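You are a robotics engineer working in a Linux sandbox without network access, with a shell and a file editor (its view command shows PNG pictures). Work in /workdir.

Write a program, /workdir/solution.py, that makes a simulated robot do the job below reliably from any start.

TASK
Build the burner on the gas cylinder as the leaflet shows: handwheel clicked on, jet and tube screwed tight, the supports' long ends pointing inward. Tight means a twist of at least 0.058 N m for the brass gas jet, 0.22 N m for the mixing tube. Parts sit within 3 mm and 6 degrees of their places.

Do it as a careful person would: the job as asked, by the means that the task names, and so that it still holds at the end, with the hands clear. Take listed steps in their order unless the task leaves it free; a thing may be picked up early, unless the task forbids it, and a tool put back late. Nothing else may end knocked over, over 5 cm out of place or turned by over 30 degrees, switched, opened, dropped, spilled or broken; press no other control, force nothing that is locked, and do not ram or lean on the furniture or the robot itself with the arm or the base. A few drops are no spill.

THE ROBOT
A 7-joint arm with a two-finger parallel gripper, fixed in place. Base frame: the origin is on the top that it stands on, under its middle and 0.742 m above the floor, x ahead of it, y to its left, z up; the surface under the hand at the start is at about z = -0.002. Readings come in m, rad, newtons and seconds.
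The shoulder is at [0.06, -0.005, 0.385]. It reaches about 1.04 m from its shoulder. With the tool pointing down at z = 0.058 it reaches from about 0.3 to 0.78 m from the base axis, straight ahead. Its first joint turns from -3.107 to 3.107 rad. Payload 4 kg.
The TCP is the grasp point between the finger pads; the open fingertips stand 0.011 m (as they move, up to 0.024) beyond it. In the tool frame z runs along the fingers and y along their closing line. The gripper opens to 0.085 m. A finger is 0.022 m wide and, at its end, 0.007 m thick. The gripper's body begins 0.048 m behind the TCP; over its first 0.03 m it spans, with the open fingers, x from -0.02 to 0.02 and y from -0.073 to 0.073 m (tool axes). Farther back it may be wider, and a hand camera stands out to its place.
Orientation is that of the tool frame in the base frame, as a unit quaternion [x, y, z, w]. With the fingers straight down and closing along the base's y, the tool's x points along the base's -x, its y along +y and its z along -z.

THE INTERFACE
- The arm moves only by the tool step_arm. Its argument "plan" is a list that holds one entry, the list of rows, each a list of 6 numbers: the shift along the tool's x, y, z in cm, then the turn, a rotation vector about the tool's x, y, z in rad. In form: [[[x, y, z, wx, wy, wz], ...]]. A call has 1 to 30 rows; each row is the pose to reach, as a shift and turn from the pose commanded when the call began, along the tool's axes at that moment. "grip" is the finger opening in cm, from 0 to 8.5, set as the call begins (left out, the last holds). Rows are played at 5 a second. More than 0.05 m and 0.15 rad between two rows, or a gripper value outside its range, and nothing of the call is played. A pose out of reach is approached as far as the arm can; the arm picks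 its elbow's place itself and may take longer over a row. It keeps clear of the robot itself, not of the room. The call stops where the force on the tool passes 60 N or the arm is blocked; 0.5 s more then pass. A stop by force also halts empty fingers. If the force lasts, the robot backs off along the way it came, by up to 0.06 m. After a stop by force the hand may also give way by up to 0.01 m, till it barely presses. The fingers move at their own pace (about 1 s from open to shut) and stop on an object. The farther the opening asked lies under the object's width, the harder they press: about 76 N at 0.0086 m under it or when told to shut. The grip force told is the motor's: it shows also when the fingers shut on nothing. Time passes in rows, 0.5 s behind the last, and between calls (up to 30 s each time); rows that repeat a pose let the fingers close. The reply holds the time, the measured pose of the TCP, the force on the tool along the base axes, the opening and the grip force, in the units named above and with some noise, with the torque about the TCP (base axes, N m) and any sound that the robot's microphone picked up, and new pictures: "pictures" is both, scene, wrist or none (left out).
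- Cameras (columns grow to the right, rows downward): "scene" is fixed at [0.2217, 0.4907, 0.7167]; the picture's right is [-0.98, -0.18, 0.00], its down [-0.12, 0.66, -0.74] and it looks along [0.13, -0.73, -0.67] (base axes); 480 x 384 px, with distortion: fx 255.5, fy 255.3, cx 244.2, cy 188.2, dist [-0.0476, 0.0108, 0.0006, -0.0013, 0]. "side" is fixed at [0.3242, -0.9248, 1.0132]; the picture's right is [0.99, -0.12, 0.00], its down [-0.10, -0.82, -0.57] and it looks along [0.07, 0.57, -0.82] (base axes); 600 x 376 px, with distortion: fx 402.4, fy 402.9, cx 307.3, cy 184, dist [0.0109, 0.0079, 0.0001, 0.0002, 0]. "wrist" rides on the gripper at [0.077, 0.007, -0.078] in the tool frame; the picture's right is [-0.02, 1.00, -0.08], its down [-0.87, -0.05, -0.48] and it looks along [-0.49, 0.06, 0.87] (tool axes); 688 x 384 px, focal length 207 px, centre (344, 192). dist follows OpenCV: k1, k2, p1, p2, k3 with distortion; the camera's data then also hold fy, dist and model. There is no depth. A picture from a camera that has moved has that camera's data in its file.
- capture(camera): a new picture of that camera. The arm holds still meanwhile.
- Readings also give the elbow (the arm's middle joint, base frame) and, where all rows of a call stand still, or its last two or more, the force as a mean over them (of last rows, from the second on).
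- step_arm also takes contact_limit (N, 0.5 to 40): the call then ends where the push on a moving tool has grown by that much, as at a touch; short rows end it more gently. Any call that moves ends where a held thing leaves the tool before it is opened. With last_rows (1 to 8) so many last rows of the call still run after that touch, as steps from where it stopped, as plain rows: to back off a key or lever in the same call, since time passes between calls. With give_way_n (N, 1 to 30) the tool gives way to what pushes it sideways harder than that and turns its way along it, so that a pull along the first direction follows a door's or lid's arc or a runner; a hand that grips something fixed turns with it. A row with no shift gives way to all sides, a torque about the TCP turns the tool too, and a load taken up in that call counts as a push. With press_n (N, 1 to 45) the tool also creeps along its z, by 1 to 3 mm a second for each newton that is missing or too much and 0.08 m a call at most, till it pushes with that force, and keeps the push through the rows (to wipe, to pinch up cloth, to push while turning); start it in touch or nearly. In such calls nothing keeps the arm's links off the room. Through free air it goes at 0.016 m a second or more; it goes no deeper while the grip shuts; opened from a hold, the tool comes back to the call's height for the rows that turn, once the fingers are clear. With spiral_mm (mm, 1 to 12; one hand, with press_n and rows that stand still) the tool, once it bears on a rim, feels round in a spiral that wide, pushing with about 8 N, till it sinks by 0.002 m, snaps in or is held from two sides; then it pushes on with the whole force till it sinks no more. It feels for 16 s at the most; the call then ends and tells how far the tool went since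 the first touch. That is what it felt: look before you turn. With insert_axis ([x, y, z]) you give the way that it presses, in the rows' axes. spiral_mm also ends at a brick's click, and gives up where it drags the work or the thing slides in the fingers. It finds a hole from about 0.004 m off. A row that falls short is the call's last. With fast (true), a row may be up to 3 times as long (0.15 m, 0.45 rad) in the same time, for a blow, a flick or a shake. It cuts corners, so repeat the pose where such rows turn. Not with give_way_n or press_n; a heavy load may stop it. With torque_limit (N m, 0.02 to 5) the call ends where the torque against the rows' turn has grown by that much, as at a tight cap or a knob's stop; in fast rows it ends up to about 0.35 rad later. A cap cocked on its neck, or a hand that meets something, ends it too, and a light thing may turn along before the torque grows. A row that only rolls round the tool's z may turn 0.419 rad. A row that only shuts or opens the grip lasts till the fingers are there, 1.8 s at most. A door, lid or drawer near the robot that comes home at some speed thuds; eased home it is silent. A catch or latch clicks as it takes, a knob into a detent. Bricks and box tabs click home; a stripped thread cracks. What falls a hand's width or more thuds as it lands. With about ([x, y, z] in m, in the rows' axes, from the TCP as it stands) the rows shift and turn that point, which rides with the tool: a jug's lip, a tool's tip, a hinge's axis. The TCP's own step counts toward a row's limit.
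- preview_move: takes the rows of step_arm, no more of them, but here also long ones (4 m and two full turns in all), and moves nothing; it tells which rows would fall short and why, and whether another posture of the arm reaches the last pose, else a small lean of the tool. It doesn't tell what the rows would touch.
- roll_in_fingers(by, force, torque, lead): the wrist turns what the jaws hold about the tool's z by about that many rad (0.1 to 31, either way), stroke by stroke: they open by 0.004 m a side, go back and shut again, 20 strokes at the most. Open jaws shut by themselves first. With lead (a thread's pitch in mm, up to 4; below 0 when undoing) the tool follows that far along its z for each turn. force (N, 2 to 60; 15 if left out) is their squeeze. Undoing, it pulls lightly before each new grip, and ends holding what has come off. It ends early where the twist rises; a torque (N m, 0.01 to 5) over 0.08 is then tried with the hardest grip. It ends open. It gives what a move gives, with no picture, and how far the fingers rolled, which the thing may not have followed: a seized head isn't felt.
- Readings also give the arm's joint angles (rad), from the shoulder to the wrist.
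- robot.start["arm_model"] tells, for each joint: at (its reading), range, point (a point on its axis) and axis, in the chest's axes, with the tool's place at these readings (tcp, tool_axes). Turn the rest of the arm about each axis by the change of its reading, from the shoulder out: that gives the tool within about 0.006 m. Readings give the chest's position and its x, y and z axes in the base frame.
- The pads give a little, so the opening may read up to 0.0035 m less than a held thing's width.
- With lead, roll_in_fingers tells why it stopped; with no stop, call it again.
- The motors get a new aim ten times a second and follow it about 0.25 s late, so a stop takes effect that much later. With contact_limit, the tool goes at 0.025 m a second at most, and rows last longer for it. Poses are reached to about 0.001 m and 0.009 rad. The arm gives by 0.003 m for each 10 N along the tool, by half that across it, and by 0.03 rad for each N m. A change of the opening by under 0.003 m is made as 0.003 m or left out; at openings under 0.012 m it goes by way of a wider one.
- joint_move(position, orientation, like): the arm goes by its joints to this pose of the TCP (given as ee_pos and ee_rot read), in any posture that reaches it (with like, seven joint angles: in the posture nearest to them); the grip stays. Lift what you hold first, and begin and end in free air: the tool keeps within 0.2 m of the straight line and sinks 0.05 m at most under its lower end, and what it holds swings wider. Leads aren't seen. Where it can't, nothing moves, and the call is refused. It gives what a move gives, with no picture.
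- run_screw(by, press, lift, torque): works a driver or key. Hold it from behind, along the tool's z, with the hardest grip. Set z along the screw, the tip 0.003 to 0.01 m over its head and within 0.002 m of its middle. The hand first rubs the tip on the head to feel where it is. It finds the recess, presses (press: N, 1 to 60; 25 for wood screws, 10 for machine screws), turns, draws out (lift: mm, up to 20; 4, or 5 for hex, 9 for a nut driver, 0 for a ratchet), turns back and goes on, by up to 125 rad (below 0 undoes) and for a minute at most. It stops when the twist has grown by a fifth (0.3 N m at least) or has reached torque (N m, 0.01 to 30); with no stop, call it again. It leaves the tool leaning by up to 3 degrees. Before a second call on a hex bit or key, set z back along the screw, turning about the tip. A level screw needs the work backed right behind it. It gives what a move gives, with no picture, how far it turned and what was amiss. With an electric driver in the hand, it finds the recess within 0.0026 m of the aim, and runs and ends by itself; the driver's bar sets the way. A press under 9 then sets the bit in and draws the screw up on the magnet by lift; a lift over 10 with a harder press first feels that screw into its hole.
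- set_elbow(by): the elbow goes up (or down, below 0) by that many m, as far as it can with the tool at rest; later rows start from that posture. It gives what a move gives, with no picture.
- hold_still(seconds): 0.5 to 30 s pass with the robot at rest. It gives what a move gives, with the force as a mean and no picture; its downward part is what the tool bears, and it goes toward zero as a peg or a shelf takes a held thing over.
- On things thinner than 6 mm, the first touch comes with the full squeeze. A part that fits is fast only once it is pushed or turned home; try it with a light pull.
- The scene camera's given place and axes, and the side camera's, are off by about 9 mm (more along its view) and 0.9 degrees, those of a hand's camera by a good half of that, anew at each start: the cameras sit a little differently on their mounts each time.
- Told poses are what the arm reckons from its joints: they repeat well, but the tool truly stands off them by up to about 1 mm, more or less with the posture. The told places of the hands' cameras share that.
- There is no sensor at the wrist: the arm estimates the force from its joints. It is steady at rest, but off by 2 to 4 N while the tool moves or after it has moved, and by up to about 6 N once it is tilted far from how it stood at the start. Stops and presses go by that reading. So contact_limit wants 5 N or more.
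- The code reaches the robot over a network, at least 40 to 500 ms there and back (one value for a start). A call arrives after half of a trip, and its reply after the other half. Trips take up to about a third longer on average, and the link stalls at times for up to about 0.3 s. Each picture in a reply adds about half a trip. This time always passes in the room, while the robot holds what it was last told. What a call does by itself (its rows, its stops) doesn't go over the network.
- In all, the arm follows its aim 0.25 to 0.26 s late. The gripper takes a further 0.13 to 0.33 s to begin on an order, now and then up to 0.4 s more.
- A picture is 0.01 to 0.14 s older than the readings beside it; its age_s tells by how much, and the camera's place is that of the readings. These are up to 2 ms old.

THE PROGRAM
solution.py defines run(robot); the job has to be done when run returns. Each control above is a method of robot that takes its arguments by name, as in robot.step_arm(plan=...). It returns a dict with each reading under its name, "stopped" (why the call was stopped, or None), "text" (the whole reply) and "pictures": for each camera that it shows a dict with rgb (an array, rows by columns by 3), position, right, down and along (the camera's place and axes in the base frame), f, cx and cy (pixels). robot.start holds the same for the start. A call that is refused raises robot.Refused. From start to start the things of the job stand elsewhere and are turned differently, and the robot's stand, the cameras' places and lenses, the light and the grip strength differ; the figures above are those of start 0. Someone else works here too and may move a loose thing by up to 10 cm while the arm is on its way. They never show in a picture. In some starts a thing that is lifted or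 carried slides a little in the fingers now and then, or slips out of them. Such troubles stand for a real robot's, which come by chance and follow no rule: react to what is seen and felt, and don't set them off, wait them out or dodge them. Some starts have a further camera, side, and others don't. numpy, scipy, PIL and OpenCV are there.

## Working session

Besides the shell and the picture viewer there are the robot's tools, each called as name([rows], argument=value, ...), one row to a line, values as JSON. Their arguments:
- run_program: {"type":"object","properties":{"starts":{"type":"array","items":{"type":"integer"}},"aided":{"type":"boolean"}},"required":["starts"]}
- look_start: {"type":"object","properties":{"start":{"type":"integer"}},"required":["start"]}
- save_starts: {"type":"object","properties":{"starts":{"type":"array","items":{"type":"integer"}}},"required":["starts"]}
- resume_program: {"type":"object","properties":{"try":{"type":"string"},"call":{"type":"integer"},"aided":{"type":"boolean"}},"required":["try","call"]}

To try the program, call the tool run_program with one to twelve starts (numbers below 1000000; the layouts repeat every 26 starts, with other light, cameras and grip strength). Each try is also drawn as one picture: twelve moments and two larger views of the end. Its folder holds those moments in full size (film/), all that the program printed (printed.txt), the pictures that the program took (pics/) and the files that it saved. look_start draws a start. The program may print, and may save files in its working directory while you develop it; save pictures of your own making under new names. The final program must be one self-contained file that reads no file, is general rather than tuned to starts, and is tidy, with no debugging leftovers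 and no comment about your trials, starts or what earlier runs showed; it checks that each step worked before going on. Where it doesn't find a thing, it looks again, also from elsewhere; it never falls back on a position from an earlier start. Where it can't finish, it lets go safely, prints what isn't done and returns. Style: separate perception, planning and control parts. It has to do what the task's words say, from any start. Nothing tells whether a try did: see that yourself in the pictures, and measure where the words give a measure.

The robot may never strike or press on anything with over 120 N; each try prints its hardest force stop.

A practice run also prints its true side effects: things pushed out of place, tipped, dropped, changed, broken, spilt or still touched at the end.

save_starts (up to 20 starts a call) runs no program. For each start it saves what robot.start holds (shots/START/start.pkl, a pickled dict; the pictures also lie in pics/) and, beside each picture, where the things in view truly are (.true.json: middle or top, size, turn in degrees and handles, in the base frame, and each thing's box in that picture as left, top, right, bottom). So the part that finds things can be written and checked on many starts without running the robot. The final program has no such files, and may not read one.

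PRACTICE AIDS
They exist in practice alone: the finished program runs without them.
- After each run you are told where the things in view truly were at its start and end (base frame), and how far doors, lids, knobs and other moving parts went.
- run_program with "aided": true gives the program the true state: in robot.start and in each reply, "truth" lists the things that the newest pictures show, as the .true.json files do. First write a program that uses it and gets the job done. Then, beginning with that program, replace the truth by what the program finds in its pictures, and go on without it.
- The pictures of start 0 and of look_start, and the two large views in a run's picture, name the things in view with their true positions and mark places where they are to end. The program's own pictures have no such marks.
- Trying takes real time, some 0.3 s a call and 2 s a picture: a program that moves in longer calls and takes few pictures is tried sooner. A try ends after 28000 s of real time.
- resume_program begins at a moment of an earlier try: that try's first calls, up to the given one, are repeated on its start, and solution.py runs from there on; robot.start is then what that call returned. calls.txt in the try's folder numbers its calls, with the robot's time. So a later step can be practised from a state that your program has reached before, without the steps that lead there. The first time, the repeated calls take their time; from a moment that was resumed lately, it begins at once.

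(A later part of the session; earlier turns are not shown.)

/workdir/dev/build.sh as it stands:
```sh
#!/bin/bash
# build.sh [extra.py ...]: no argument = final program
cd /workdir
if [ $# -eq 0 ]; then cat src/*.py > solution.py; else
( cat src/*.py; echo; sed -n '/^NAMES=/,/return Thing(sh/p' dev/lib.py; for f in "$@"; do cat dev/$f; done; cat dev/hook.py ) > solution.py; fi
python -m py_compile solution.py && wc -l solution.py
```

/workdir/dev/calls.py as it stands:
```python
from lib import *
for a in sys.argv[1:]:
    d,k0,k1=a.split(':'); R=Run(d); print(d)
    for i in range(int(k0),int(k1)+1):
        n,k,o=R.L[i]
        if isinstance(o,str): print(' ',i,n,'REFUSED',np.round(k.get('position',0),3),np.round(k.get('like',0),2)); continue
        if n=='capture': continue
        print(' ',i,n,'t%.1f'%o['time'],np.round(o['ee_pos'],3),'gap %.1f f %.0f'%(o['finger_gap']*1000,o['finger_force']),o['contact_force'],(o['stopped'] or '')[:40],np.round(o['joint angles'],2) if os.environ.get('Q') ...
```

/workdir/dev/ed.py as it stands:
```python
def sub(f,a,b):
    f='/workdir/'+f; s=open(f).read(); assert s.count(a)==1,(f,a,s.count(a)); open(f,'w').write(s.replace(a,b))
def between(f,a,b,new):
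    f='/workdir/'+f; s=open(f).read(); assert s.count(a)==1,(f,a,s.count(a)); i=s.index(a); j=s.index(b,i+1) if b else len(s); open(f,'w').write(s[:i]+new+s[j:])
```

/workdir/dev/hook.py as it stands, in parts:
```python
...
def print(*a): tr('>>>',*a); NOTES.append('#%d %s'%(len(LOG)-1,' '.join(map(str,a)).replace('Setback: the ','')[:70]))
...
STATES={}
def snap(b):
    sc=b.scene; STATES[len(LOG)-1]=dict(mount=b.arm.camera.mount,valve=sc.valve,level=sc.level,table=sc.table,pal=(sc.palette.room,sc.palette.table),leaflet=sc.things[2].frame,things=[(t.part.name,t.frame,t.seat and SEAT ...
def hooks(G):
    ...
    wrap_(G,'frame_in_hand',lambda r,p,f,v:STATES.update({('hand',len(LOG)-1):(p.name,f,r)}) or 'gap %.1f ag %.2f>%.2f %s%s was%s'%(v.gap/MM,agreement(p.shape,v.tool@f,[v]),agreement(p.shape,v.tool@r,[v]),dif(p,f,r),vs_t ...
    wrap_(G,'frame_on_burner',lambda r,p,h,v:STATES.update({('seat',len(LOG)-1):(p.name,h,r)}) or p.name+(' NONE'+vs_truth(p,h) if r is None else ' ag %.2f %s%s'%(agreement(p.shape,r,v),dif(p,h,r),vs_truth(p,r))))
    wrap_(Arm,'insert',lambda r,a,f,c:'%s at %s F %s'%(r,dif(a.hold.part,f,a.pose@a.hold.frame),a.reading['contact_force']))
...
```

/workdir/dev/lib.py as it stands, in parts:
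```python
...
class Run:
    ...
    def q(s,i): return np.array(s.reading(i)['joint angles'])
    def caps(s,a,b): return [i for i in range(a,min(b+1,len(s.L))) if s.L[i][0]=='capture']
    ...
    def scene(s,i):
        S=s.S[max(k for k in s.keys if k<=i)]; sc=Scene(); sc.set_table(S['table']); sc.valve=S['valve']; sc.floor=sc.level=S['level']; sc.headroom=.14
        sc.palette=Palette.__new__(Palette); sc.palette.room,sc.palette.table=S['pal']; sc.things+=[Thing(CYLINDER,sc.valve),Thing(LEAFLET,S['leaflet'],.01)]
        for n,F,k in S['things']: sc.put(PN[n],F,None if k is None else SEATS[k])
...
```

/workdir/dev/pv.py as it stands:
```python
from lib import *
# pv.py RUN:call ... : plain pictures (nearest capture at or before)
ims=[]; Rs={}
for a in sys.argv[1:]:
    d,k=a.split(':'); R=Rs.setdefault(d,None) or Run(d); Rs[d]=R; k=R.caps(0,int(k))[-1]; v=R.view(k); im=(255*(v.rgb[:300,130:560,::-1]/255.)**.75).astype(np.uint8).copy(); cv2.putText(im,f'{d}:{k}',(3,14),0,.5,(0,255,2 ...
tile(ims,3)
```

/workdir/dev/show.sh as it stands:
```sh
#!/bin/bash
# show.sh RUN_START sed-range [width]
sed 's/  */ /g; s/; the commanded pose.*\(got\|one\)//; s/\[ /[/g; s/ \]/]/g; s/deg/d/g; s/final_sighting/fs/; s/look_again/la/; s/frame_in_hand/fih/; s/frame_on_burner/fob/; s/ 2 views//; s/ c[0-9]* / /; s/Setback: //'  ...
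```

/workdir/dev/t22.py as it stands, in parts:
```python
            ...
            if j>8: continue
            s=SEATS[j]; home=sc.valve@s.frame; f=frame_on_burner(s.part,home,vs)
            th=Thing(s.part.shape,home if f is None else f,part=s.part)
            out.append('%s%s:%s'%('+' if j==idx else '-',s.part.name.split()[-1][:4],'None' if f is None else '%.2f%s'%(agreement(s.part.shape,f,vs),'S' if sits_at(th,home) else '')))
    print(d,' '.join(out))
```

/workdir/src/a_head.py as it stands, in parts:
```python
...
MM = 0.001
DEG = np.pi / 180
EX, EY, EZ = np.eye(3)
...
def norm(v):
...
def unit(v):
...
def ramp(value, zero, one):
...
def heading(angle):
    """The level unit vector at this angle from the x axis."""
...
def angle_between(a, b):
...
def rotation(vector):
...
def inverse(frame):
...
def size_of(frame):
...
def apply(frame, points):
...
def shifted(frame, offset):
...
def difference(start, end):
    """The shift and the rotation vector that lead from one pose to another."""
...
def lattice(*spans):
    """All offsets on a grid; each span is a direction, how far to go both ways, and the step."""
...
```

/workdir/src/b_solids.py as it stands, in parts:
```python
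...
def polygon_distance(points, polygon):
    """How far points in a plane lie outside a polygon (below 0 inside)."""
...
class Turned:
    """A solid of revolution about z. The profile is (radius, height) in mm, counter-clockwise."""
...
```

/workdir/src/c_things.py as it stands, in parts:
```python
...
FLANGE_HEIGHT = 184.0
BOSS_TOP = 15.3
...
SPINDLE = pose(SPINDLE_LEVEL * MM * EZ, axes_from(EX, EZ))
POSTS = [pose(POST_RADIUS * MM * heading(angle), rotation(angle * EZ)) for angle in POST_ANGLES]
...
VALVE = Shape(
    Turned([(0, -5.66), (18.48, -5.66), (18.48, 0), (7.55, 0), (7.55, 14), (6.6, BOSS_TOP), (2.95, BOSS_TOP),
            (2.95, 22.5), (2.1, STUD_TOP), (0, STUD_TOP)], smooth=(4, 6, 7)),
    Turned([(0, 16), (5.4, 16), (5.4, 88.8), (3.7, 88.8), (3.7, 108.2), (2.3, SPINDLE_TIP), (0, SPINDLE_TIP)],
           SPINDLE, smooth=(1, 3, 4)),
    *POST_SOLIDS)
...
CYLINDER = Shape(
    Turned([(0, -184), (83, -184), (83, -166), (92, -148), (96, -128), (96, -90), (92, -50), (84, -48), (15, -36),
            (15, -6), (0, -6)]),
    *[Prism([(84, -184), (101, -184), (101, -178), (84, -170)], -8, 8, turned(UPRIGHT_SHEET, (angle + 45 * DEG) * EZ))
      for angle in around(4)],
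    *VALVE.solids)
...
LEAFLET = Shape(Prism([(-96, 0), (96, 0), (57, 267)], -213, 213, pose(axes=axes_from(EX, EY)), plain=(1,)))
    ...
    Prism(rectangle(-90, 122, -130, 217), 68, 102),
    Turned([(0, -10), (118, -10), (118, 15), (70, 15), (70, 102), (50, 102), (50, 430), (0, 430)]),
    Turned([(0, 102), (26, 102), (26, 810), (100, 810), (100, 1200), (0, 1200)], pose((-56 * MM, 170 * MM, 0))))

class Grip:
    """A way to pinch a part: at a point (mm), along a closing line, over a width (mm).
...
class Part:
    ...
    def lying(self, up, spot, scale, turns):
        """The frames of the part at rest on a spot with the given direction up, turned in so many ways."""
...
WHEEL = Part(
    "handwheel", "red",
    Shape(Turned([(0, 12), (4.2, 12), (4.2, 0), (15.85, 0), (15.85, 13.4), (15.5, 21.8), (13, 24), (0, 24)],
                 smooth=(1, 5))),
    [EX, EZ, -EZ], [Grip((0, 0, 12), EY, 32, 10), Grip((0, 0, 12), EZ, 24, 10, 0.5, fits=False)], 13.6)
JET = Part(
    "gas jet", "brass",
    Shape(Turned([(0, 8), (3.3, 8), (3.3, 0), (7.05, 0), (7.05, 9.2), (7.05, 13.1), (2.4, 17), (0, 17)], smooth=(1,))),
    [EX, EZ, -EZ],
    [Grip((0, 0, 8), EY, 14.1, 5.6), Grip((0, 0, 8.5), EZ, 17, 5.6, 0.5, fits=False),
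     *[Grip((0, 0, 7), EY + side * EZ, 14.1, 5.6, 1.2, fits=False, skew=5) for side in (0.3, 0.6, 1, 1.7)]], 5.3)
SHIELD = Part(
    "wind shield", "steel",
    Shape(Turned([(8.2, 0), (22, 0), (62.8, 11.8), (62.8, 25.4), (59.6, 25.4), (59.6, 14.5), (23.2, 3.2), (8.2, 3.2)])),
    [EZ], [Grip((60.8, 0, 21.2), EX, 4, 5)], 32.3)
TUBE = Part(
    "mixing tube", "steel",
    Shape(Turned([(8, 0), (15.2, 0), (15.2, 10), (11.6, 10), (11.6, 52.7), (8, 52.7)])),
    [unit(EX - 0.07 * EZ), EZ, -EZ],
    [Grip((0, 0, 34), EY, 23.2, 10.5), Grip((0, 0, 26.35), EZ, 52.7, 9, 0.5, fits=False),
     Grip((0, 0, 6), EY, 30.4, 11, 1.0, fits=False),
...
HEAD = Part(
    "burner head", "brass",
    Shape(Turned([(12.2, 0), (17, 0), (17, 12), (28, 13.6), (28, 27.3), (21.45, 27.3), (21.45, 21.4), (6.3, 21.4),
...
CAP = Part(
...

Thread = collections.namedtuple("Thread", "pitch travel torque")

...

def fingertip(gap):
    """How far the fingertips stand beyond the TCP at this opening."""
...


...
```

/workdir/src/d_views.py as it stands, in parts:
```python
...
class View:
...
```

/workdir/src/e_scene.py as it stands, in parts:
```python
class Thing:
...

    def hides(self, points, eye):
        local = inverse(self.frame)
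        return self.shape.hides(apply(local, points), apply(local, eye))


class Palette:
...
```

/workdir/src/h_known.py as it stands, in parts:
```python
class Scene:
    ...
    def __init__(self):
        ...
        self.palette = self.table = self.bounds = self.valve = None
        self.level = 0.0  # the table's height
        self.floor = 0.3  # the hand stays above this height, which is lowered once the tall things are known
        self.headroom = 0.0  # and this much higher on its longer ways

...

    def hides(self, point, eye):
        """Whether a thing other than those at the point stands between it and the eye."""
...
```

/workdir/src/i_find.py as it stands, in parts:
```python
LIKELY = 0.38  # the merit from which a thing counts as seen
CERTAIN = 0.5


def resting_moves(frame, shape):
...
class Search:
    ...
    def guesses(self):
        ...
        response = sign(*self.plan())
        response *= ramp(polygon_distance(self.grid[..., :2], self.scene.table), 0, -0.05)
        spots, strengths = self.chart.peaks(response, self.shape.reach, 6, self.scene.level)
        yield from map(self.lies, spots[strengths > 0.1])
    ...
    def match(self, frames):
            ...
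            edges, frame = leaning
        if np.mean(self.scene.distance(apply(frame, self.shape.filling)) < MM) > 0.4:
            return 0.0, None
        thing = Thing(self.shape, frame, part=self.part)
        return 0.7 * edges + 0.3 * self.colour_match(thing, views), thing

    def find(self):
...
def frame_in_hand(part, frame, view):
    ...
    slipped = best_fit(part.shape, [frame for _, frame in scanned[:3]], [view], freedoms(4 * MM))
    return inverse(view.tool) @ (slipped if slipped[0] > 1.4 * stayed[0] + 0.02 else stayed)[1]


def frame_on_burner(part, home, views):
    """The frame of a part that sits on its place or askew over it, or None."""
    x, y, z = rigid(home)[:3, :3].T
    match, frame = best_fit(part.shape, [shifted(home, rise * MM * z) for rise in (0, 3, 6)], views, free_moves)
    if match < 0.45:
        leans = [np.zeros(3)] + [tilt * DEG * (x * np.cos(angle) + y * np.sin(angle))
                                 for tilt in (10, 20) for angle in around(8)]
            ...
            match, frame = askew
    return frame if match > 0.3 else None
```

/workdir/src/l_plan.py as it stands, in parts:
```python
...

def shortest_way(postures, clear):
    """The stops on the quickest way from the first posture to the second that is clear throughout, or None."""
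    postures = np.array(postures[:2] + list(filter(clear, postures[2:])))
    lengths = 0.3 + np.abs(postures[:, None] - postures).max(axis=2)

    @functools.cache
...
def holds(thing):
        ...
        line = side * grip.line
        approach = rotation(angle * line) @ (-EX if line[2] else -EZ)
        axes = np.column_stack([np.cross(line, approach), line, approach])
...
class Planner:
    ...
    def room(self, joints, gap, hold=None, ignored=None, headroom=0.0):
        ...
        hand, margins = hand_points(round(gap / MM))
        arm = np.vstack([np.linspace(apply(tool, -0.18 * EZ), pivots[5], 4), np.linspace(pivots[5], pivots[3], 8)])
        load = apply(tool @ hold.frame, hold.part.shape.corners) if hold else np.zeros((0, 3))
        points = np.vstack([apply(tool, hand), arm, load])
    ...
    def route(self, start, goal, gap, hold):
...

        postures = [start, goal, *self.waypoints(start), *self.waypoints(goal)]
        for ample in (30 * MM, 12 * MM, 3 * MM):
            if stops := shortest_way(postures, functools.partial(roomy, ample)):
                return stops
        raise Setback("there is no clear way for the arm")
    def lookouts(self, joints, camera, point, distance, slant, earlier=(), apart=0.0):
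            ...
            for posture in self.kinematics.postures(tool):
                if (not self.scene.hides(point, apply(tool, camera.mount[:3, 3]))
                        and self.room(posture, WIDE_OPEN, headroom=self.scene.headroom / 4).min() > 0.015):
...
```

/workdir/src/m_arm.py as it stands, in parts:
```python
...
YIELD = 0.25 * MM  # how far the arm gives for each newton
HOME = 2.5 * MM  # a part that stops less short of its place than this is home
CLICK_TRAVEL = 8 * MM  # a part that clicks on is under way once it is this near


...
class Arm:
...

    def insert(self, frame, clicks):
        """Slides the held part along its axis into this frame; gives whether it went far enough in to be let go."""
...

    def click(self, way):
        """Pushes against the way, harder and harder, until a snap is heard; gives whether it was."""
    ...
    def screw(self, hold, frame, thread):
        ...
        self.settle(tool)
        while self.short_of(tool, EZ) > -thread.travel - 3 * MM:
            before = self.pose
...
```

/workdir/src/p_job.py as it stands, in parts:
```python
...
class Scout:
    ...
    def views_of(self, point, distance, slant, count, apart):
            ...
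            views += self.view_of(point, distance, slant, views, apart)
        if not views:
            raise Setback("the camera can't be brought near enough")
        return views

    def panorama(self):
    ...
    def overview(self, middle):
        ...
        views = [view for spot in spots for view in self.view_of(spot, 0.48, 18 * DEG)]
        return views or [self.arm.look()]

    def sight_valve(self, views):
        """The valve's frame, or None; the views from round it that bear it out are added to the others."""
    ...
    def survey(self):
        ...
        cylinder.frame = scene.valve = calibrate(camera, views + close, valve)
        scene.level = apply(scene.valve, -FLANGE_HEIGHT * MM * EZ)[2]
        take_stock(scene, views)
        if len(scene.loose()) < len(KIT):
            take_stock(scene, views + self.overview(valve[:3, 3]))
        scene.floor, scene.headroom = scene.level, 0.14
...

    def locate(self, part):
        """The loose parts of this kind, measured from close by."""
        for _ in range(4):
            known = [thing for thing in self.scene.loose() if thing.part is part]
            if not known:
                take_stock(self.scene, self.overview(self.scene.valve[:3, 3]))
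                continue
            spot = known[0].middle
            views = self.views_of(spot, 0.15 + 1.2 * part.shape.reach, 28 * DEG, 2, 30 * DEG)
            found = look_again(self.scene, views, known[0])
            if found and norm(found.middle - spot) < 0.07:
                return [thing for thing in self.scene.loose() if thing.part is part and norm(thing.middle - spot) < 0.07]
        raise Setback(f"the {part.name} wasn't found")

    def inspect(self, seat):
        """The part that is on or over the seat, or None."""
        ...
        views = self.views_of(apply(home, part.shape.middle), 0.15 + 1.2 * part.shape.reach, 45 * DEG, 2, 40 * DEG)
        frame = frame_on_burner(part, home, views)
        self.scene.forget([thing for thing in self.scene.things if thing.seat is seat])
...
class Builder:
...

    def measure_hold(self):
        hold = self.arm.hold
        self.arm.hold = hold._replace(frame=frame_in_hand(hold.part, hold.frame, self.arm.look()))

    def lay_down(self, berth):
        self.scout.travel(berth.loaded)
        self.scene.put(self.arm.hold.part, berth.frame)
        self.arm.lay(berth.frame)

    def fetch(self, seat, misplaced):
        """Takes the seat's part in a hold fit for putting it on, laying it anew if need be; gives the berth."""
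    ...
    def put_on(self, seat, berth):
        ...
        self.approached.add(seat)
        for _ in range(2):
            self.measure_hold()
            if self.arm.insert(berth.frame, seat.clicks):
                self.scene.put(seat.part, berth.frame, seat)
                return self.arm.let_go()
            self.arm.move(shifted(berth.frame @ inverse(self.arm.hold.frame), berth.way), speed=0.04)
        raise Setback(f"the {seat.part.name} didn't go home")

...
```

```bash
cd /workdir/dev && python - <<'EOF'
from ed import *
# stand, upper arm
sub('src/c_things.py','''    Turned([(0, -10), (118, -10), (118, 15), (70, 15), (70, 102), (50, 102), (50, 430), (0, 430)]),
''','''    Turned([(0, -10), (118, -10), (118, 15), (70, 15), (70, 102), (0, 102)]),
    Turned([(0, 102), (50, 102), (50, 430), (0, 430)], pose(60 * MM * EX)),
''')
sub('src/l_plan.py','''        arm = np.vstack([np.linspace(apply(tool, -0.18 * EZ), pivots[5], 4), np.linspace(pivots[5], pivots[3], 8)])
''','''        arm = np.vstack([np.linspace(apply(tool, -0.18 * EZ), pivots[5], 4), np.linspace(pivots[5], pivots[3], 8),
                         np.linspace(pivots[3], pivots[1], 11)[1:7]])
''')
# tolls
sub('src/l_plan.py','''def shortest_way(postures, clear):
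    """The stops on the quickest way from the first posture to the second that is clear throughout, or None."""
    postures = np.array(postures[:2] + list(filter(clear, postures[2:])))
    lengths = 0.3 + np.abs(postures[:, None] - postures).max(axis=2)
''','''def shortest_way(postures, clear, toll):
    """The stops on the cheapest way from the first posture to the second that is clear throughout, or None."""
    postures = np.array(postures[:2] + list(filter(clear, postures[2:])))
    lengths = np.abs(postures[:, None] - postures).max(axis=2) + list(map(toll, postures))
''')
sub('src/l_plan.py','''        postures = [start, goal, *self.waypoints(start), *self.waypoints(goal)]
        for ample in (30 * MM, 12 * MM, 3 * MM):
            if stops := shortest_way(postures, functools.partial(roomy, ample)):
''','''        def toll(joints):
            """Each stop takes time, and a load shouldn't be lifted higher than need be."""
            rise = self.kinematics.chain(joints)[0][2, 3] - ends[:, 2].max()
            return 0.3 + (5 * max(rise, 0) if hold else 0)

        postures = [start, goal, *self.waypoints(start), *self.waypoints(goal)]
        for ample in (30 * MM, 12 * MM, 3 * MM):
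            if stops := shortest_way(postures, functools.partial(roomy, ample), toll):
''')
# lift onto table, reach
sub('src/i_find.py','''        if np.mean(self.scene.distance(apply(frame, self.shape.filling)) < MM) > 0.4:
            return 0.0, None
        thing = Thing(self.shape, frame, part=self.part)
''','''        if np.mean(self.scene.distance(apply(frame, self.shape.filling)) < MM) > 0.4:
            return 0.0, None
        sunk = max(self.scene.level - apply(frame, self.shape.corners)[:, 2].min(), 0)
        thing = Thing(self.shape, shifted(frame, sunk * EZ), part=self.part)
''')
sub('src/i_find.py','''        response *= ramp(polygon_distance(self.grid[..., :2], self.scene.table), 0, -0.05)
''','''        response *= ramp(polygon_distance(self.grid[..., :2], self.scene.table), 0, -0.05) * (norm(self.grid) < REACH)
''')
sub('src/i_find.py','''CERTAIN = 0.5
''','''CERTAIN = 0.5
REACH = 1.15  # nothing is looked for beyond this distance from the robot
''')
sub('src/i_find.py','slipped[0] > 1.4 * stayed[0] + 0.02','slipped[0] > stayed[0] + 0.22')
sub('src/i_find.py','''def frame_on_burner(part, home, views):
    """The frame of a part that sits on its place or askew over it, or None."""''','''def frame_on_burner(part, home, views, clarity):
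    """The frame of a part that sits on its place or askew over it, or None."""''')
sub('src/i_find.py','''    if match < 0.45:
        leans''','''    if match < 0.7 * clarity:
        leans''')
sub('src/i_find.py','''    return frame if match > 0.3 else None
''','''    return frame if match > 0.56 * clarity and difference(home, frame)[0] @ z > -4 * MM else None
''')
sub('src/h_known.py','''        self.level = 0.0  # the table's height
''','''        self.level = 0.0  # the table's height
        self.clarity = 1.0  # how well a thing in plain sight agrees with the pictures of this camera
''')
sub('src/p_job.py','''        scene.level = apply(scene.valve, -FLANGE_HEIGHT * MM * EZ)[2]
''','''        scene.clarity = agreement(VALVE, scene.valve, close)
        scene.level = apply(scene.valve, -FLANGE_HEIGHT * MM * EZ)[2]
''')
sub('src/p_job.py','frame_on_burner(part, home, views)','frame_on_burner(part, home, views, self.scene.clarity)')
# comb
sub('src/p_job.py','''    def sight_valve(self''','''    def comb(self):
        """Views that between them show all of the table within reach, also behind the tall things."""
        self.rounds += 1
        scene, views = self.scene, []
        spots = np.r_[scene.valve[:2, 3], scene.level + 0.01] + lattice(*[(way, 1.0, 0.07) for way in (EX, EY)])
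        spots = spots[(scene.distance(spots) > 0.015) & (norm(spots) < REACH - 0.15)]
        spots = spots[np.argsort(norm(spots - scene.valve[:3, 3] - 0.3 * heading(2.4 * self.rounds)))]
        while len(spots) and len(views) < 14:
            done = norm(spots - spots[0]) < 0.12
            for view in self.view_of(spots[0], 0.44, 15 * DEG):
                views.append(view)
                done |= view.shows(view.project(spots)) & (norm(spots - view.eye) < 0.58) & ~scene.hides(spots, view.eye)
            spots = spots[~done]
        return views or [self.arm.look()]

    def sight_valve(self''')
between('src/h_known.py','    def hides(self',None,'''    def hides(self, points, eye):
        """For each point, whether a thing other than those at the point stands between it and the eye."""
        return np.any([thing.hides(points, eye) & (thing.distance(points) > 0) & (norm(thing.middle - points) > 0.02)
                       for thing in self.things], axis=0)
''')
sub('src/l_plan.py','self.scene.hides(point, apply(tool, camera.mount[:3, 3]))','self.scene.hides(point[None], apply(tool, camera.mount[:3, 3]))[0]')
sub('src/p_job.py','take_stock(scene, views + self.overview(valve[:3, 3]))','take_stock(scene, views + self.comb())')
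between('src/p_job.py','    def locate(self','    def inspect(self','''    def locate(self, part):
        """The loose parts of this kind that lie together, measured from close by."""
        for _ in range(4):
            known = [thing for thing in self.scene.loose() if thing.part is part]
            if not known:
                take_stock(self.scene, self.comb())
                continue
            spot = known[0].middle
            views = self.views_of(spot, 0.15 + 1.2 * part.shape.reach, 28 * DEG, 2, 30 * DEG)
            found = look_again(self.scene, views, known[0])
            if found and norm(found.middle - spot) < 0.07:
                return [thing for thing in self.scene.loose() if thing.part is part and norm(thing.middle - spot) < 0.07]
        raise Setback(f"the {part.name} wasn't found")

''')
sub('src/p_job.py','''        if not views:
            raise Setback("the camera can't be brought near enough")
        return views
''','''        return views or [self.arm.look()]
''')
# seats: slack, squeeze
between('src/c_things.py','Thread = collections','def fingertip','''Thread = collections.namedtuple("Thread", "pitch travel squeeze torque")


class Seat:
    """A part's place on the burner, in the valve's frame; a threaded part is let go at the start of its thread.

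    A part that stops less than the slack (mm) short of there has found its way in.
    """

    def __init__(self, part, frame, slack, thread=None, clicks=False):
        self.part, self.frame, self.slack, self.thread, self.clicks = part, frame, slack * MM, thread, clicks
        self.start = frame @ pose((thread.travel if thread else 0) * EZ)


SEATS = (  # in the leaflet's order
    Seat(WHEEL, SPINDLE @ pose(96.7 * MM * EZ), 8, clicks=True),
    Seat(JET, pose(BOSS_TOP * MM * EZ), 2.5, Thread(pitch=1.0 * MM, travel=2.9 * MM, squeeze=15, torque=0.2)),
    Seat(SHIELD, pose(), 7),
    Seat(TUBE, pose(3.2 * MM * EZ), 3.5, Thread(pitch=1.5 * MM, travel=6.2 * MM, squeeze=32, torque=0.5)),
    Seat(HEAD, pose(42.1 * MM * EZ), 4),
    Seat(CAP, pose(63.7 * MM * EZ), 2.8),
    *[Seat(SUPPORT, post @ pose(-14.6 * MM * EZ), 13) for post in POSTS])


''')
sub('src/m_arm.py','''HOME = 2.5 * MM  # a part that stops less short of its place than this is home
CLICK_TRAVEL = 8 * MM  # a part that clicks on is under way once it is this near
''','')
between('src/m_arm.py','    def insert(','    def click(','''    def insert(self, frame, seat):
        """Slides the held part along its axis into this frame; gives whether it went home on the seat."""
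        tool, way = frame @ inverse(self.hold.frame), unit(frame[:3, 2])
        mouth = shifted(tool, (seat.part.stroke + 8 * MM) * way)
        self.move(mouth, contact_limit=TOUCH)
        self.settle(mouth)
        may_miss = seat.part is SUPPORT  # its foot can pass beside the post, so the socket's bottom has to be felt
        touched = self.move(shifted(tool, -(9 if may_miss else 1.5) * MM * way), speed=0.012, contact_limit=TOUCH)
        if may_miss and not touched:
            return False
        if self.short_of(tool, way) > seat.slack:
            self.press(-way, TOUCH, 2, spiral_mm=6)
            touched = False
        home = -10 * MM < self.short_of(tool, way) < seat.slack
        if seat.clicks and home:
            return self.click(way)
        if not touched:
            self.ease_off(way, TOUCH / 2)
        return home

''')
between('src/m_arm.py','''        while self.short_of(tool, EZ) > -thread.travel''',None,'''        for _ in range(4):
            stopped = self.call(self.robot.roll_in_fingers, by=20, force=thread.squeeze, torque=thread.torque,
                                lead=thread.pitch / MM)
            if stopped and "torque asked" in stopped:
                self.open(opening_for(hold))
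                return self.back_away()
            if self.short_of(tool, EZ) < -thread.travel - 3 * MM:
                break
        raise Setback(f"the {hold.part.name} didn't get tight")
''')
between('src/p_job.py','    def measure_hold(self','    def lay_down(','')
sub('src/p_job.py','''        for _ in range(2):
            self.measure_hold()
            if self.arm.insert(berth.frame, seat.clicks):
''','''        hold = self.arm.hold
        for _ in range(2):
            self.arm.hold = hold._replace(frame=frame_in_hand(hold.part, hold.frame, self.arm.look()))
            if self.arm.insert(berth.frame, seat):
''')
sub('src/p_job.py','''        raise Setback(f"the {seat.part.name} didn't go home")''','''        self.approached.discard(seat)
        raise Setback(f"the {seat.part.name} didn't go home")''')
# shield flip
sub('src/c_things.py','''    [EZ], [Grip((60.8, 0, 21.2), EX, 4, 5)], 32.3)''','''    [EZ, unit(EX + 0.25 * EZ), -EZ],
    [Grip((60.8, 0, 21.2), EX, 4, 5), Grip((35.5, 0, 7.5), (54.6, 0, 13), 56.5, 3.5, fits=False)], 32.3)''')
EOF
python - <<'EOF'
from lib import *
R=Run('022_64'); print(open(f'../runs/{R.d}/trace.txt').read().split('pick wind')[1][:600])
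EOF
```

```text
 shield grip 0 cost 0.0 0.0 tilts [0, 0]
#138 t414 c56 final_sighting ag 0.73 [ 0.1  0.3 -0. ] 0.0deg err [ 1.3 -1.9 -0.9] 0.0deg
#141 t419 c56 >>> Setback: the wind shield isn't in the fingers.
#148 t433 c56 look_again wind shield 2 views ag 0.76 at [0.518 0.475 0.009] moved [-57.   58.3  -0.7] 0.0deg err [ 0.2 -1.9 -1.6] 0.0deg
#152 t441 c58 look_again wind shield 2 views ag 0.75 at [0.518 0.475 0.009] moved [-0.2 -0.4 -0. ] 0.0deg err [ 0.  -2.3 -1.6] 0.0deg
#152 t441 c59 
```

```bash
cd /workdir/dev && python - <<'EOF'
from ed import *
sub('src/p_job.py','''        self.approached.discard(seat)
        raise Setback(f"the {seat.part.name} didn't go home")''','''        raise Setback(f"the {seat.part.name} didn't go home")''')
sub('src/p_job.py','''        self.scene.put(self.arm.hold.part, berth.frame)
        self.arm.lay(berth.frame)
''','''        self.scene.put(self.arm.hold.part, berth.frame)
        self.approached &= self.done
        self.arm.lay(berth.frame)
''')
sub('dev/hook.py',"lambda r,p,h,v:STATES.update({('seat'","lambda r,p,h,v,c:STATES.update({('seat'")
sub('dev/hook.py',"valve=sc.valve,","valve=sc.valve,clarity=sc.clarity,")
sub('dev/lib.py',"sc.headroom=.14\n","sc.headroom=.14; sc.clarity=S.get('clarity',.7)\n")
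sub('dev/t22.py',"frame_on_burner(s.part,home,vs)","frame_on_burner(s.part,home,vs,cl)")
sub('dev/t22.py',"out=[]\n","out=[]; cl=agreement(VALVE,R.S[R.keys[0]]['valve'],[R.view(i) for i in R.caps(2,R.keys[0])[10:15]])\n")
sub('dev/t22.py',"            out.append(","            if (f is None)==(j==idx): out.append(")
EOF
python t22.py 023_57 023_53 023_70 023_76 023_65; ./show.sh 022_64 '/^#152/,/^#19/p' 150 | head -12
cat > t36.py <<'EOF'
from lib import *
def say(r): return 'None' if r is None else 'g%d cost %.1f %.1f tilts %s up %s'%(r.hold.part.grips.index(r.hold.grip),r.pick.cost,r.place.cost,[round(angle_between((b.frame@inverse(r.hold.frame))[:3,2],-EZ)/DEG) for b in (r.pick,r.place)],unit(r.place.frame[2,:3]))
R=Run('022_64'); sc=R.scene(152); pl=Planner(R.kin,sc); old=sc.all(SHIELD)[0]; sc.forget([old])
th=sc.put(SHIELD,SHIELD.lying(-EZ,np.r_[old.middle[:2],sc.level],size_of(sc.valve),1)[0])
for least,h,b in pl.options(th):
    if h.grip is SHIELD.grips[1]:
        T=th.frame@inverse(h.frame); ds=[h.part.shape.distance(apply(inverse(h.frame), hand_points(round(g / MM))[0])).min()*1000 for g in (width_of(h),opening_for(h))]
        print(round(angle_between(T[:3,2],-EZ)/DEG),np.round(ds,1),bool(b()),end='; ')
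t=time.time(); print(say(pl.detour(th,SEATS[2])),time.time()-t)
EOF
python t36.py
```

```text
023_57 -jet:0.32 -cap:0.39S -supp:0.42 -supp:0.58S -supp:0.39 -supp:0.52S
023_53 -supp:0.63S -supp:0.62S -supp:0.55S
023_70 -supp:0.61S -supp:0.59S -supp:0.49S
023_76 -cap:0.49S -supp:0.68S -supp:0.59S -supp:0.68S
023_65 -cap:0.49S -supp:0.68S -supp:0.48S -supp:0.72S
#152 t441 la wind shield ag 0.75 at [0.518 0.475 0.009] moved [-0.2 -0.4 -0.] 0.0d err [0. -2.3 -1.6] 0.0d
#152 t441 pick wind shield grip 0 cost 0.0 0.0 tilts [0, 0]
#155 t446 fs ag 0.77 [0.1 0.7 -0.1] 0.0d err [0.2 -1.6 -1.7] 0.0d
#160 t456 joint_move heard: thud | stopped: the held thing left the tool [0.8, 0.8, 4.1]
#160 t456 >>> the wind shield isn't in the fingers.
#172 t479 take_stock shi[0.55 0.5] blo[0.28 0.07] sup[0.23 0.1] sup[0.29 0.02] sup[0.26 0.03] boa[0.66 0.02] cap[0.9 0.06] hea[0.93 0.17] tub[0.64 0.0
#176 t506 la wind shield ag 0.33 at [0.551 0.5 0.001] moved [-0. 0.7 -8.6] 4.1d err [32.8 23. -9.7] 4.1d
#176 t506 pick wind shield grip 0 cost 0.3 0.0 tilts [4, 0]
#179 t522 fs NONE err [32.8 23. -9.7] 4.1d
#179 t522 >>> the wind shield isn't where it was.
#186 t546 la wind shield ag 0.22 at [0.55 0.501 0.01] moved [-0.5 0.5 9.] 4.1d err [32.3 23.5 -0.7] 0.0d
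#186 t546 pick wind shield grip 0 cost 0.2 0.1 tilts [0, 0]
None 0.13104629516601562
```

```bash
cd /workdir/dev && python - <<'EOF'
from ed import *
sub('src/l_plan.py',"rotation(angle * line) @ (-EX if line[2] else -EZ)","rotation(angle * line) @ unit(np.cross(line, EY if line[0] else EX))")
sub('dev/t22.py',"if (f is None)==(j==idx): out.append(","if f is not None and s.part.colour=='black': out.append('%s%.2f'%(('-' if j!=idx else '')+s.part.name.split()[-1][0],wood_share(s.part.shape,f,vs,sc.palette)))\n            if 0: out.append(")
EOF
python t22.py 023_57 023_76 023_65; python t36.py
```

```text
023_57 -c0.82 c0.02 s0.11 -s0.13 s0.07 s0.04 c0.01 -s0.14 s0.13 -s0.09 s0.12 -s0.02 s0.06
023_76 -c0.69 c0.00 s0.12 s0.03 s0.03 c0.00 -s0.01 s0.03 -s0.00 s0.03 -s0.04 s0.02
023_65 -c0.85 c0.00 s0.09 s0.06 s0.04 c0.01 -s0.02 s0.08 -s0.04 s0.09 -s0.03 s0.03
13 [-1.3  1. ] False; 16 [-1.5  0.9] False; 22 [-0.9  2. ] True; 30 [-0.6  2.3] True; 38 [-0.6  2.2] True; 47 [-0.6  2. ] True; 55 [-0.6  1.8] True; 64 [-0.6  1.6] True; 64 [-0.6  1.6] False; 55 [-0.6  1.8] False; 47 [-0.6  2. ] True; 38 [-0.6  2.2] True; 30 [-0.6  2.3] True; 22 [-0.9  2. ] True; 16 [-1.5  0.9] False; 64 [-0.6  1.6] False; 55 [-0.6  1.8] False; 47 [-0.6  2. ] True; 38 [-0.6  2.2] True; 30 [-0.6  2.3] True; 22 [-0.9  2. ] True; 16 [-1.5  0.9] False; 13 [-1.3  1. ] False; 16 [-1.5  0.9] False; 22 [-0.9  2. ] True; 30 [-0.6  2.3] True; 38 [-0.6  2.2] True; 47 [-0.6  2. ] True; 55 [-0.6  1.8] True; 64 [-0.6  1.6] True; g1 cost 3.9 1.2 tilts [64, 41] up [ 0.    -0.97   0.243] 3.0474019050598145
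```

```bash
cd /workdir/dev && python - <<'EOF'
from ed import *
sub('src/i_find.py','''def frame_on_burner(part, home, views, clarity):''','''def frame_on_burner(part, home, views, scene):''')
sub('src/i_find.py','match < 0.7 * clarity','match < 0.7 * scene.clarity')
sub('src/i_find.py','''    return frame if match > 0.56 * clarity and difference(home, frame)[0] @ z > -4 * MM else None
''','''    too_warm = part.colour == "black" and wood_share(part.shape, frame, views, scene.palette) > 0.45
    too_deep = difference(home, frame)[0] @ z < -4 * MM
    return None if match < 0.56 * scene.clarity or too_warm or too_deep else frame
''')
sub('src/p_job.py','views, self.scene.clarity)','views, self.scene)')
EOF
cat > mkres.py <<'EOF'
# mkres.py RUN call first_step last_step : writes res.py, which goes on from that state
from lib import *
import base64
R=Run(sys.argv[1]); k=int(sys.argv[2]); S=R.S[max(x for x in R.keys if x<=k)]
open('res.py','w').write('''
import pickle as _p, base64 as _b
def _build(self):
    S=_p.loads(_b.b64decode(%r)); sc=self.scene; sc.set_table(S['table']); sc.valve=S['valve']; sc.floor=sc.level=S['level']; sc.headroom=.14; sc.clarity=S.get('clarity',.7)
    sc.palette=Palette.__new__(Palette); sc.palette.room,sc.palette.table=S['pal']; sc.things+=[Thing(CYLINDER,sc.valve),Thing(LEAFLET,S['leaflet'],.01)]
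    for n,F,k in S['things']: sc.put({p.name:p for p in KIT}[n],F,None if k is None else SEATS[k])
    self.arm.camera.mount=S['mount']; self.rest_posture=np.array(%r); self.done=set(SEATS[:%s]); self.recover()
    for seat in SEATS[%s:%s+1]: self.do_step(seat)
Builder.build=_build
'''%(base64.b64encode(pickle.dumps(S)),list(map(float,R.q(0))),sys.argv[3],sys.argv[3],sys.argv[4]))
EOF
python mkres.py 022_64 160 2 2; ./build.sh res.py; sed -n '158,163p' ../runs/022_start64/calls.txt | cut -c1-100
```

```text
2123 solution.py
158 451.7 s step_arm
159 453.3 s step_arm
160 455.8 s joint_move
161 457.9 s hold_still
162 460.6 s joint_move
163 462.8 s step_arm
```

resume_program(try="022_start64", call=160, aided=true)

```text
start 64: the program ran to its end; ended at 609 s after 67 calls; force stops 0; side effects: none; picture: runs/024_start64/film.png
truly, at the start (base frame, m): wind shield middle [0.574, 0.419, 0.011], turned 13.0 degrees; brass burner head middle [0.933, 0.173, 0.012], turned -144.0 degrees; black burner cap middle [0.897, 0.059, 0.007], turned -127.0 degrees; pan support middle [0.294, 0.017, 0.062], turned 23.0 degrees; pan support middle [0.273, 0.068, 0.062], turned 23.0 degrees; pan support middle [0.251, 0.119, 0.062], turned 23.0 degrees; red handwheel middle [0.709, -0.001, 0.025], turned 153.0 degrees; brass gas jet middle [0.84, 0.279, 0.005], turned 151.0 degrees; mixing tube middle [0.638, 0.042, 0.023], turned 137.0 degrees
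truly, at the end (base frame, m): wind shield middle [0.504, 0.189, 0.187], turned 92.0 degrees; brass burner head middle [0.933, 0.173, 0.012], turned -144.0 degrees; black burner cap middle [0.897, 0.059, 0.007], turned -127.0 degrees; pan support middle [0.294, 0.017, 0.062], turned 23.0 degrees; pan support middle [0.273, 0.068, 0.062], turned 23.0 degrees; pan support middle [0.251, 0.119, 0.062], turned 23.0 degrees; red handwheel middle [0.487, 0.087, 0.154], turned -10.0 degrees; brass gas jet middle [0.505, 0.19, 0.198], turned 49.0 degrees; mixing tube middle [0.638, 0.042, 0.023], turned 137.0 degrees
t608 c16 #37 wind shield isn't in the fingers.; #66 The burner is built. 2
```

```bash
cd /workdir/dev && ./show.sh 024_64 '1,$p' 150; python calls.py 024_64:28:38 | cut -c1-120; python pv.py 024_64:26 024_64:33 024_64:44
```

```text
#7 t468 la wind shield ag 0.59 at [0.551 0.501 0.011] moved [32.9 26. 1.1] 180.0d
#7 t468 detour grip 1 cost 3.6 1.4 tilts [64, 41]
#7 t468 pick wind shield grip 1 cost 3.6 1.4 tilts [64, 41]
#12 t484 fs ag 0.53 [-0.4 -1.1 -1.] 0.0d
#30 t526 la wind shield ag 0.70 at [0.536 -0.102 0.011] moved [46. -1.7 -45.7] 76.0d err [0. -0.7 -0.4] 0.0d
#30 t526 pick wind shield grip 0 cost 0.1 0.0 tilts [0, 0]
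#33 t534 fs ag 0.73 [-0.2 -0. 0.1] 0.0d err [-0.2 -0.7 -0.4] 0.0d
#37 t541 step_arm stopped in row 5: the held thing left the tool [1.2, 1.2, 1.9]
#37 t541 >>> the wind shield isn't in the fingers.
#43 t553 la wind shield ag 0.63 at [0.536 -0.105 0.011] moved [-0.3 -3.2 0.2] 0.0d err [-0.3 -0.9 -0.2] 0.0d
#43 t553 pick wind shield grip 0 cost 0.1 0.0 tilts [0, 0]
#46 t560 fs ag 0.54 [-1.3 0. 0.3] 0.0d err [-1.6 -0.9 0.1] 0.0d
#53 t578 fih gap 2.8 ag 0.16>0.78 [0.9 0.6 9.1] 2.2d err [0.8 -0.8 -0.9] 2.2d was err [-0. 0. 8.2] 0.4d
#59 t587 insert True at [-0.2 -0.1 -0.9] 0.2d F [0.4, 1.0, 2.1]
#66 t599 fob wind shield ag 0.69 [-0.2 -0.1 0.7] 0.5d err [0.5 -0.7 -0.4] 0.5d
#66 t599 do_step ===== wind shield
#66 t599 >>> The burner is built.
024_64
  29 joint_move t525.6 [ 0.485 -0.113  0.185] gap 84.8 f 0 [1.0, 1.5, 2.8]  
  31 step_arm t529.7 [ 0.485 -0.113  0.184] gap 17.6 f 0 [1.1, 1.5, 2.7]  
  32 joint_move t534.5 [ 0.52  -0.158  0.088] gap 17.6 f 0 [1.3, -0.7, 1.1]  
  34 step_arm t537.0 [ 0.521 -0.158  0.047] gap 17.6 f 0 [0.3, -1.2, 3.3]  
  35 step_arm t538.4 [ 0.52  -0.159  0.038] gap 18.1 f 0 [0.0, 0.6, 1.6]  
  36 step_arm t540.0 [ 0.52  -0.158  0.038] gap 4.8 f 93 [0.1, 0.7, 1.6]  
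  37 step_arm t541.4 [ 0.521 -0.158  0.083] gap 0.0 f 58 [1.2, 1.2, 1.9] stopped in row 5: the held thing left th 
  38 hold_still t543.4 [ 0.521 -0.158  0.083] gap 0.0 f 77 [1.3, 1.1, 2.0]  
```

View /workdir/dev/v.png

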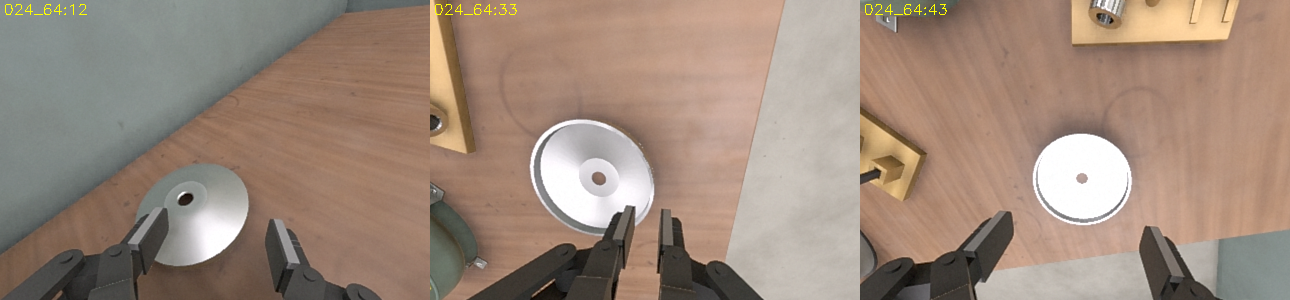

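```bash
cd /workdir && dev/build.sh none.py
```

```text
2115 solution.py
```

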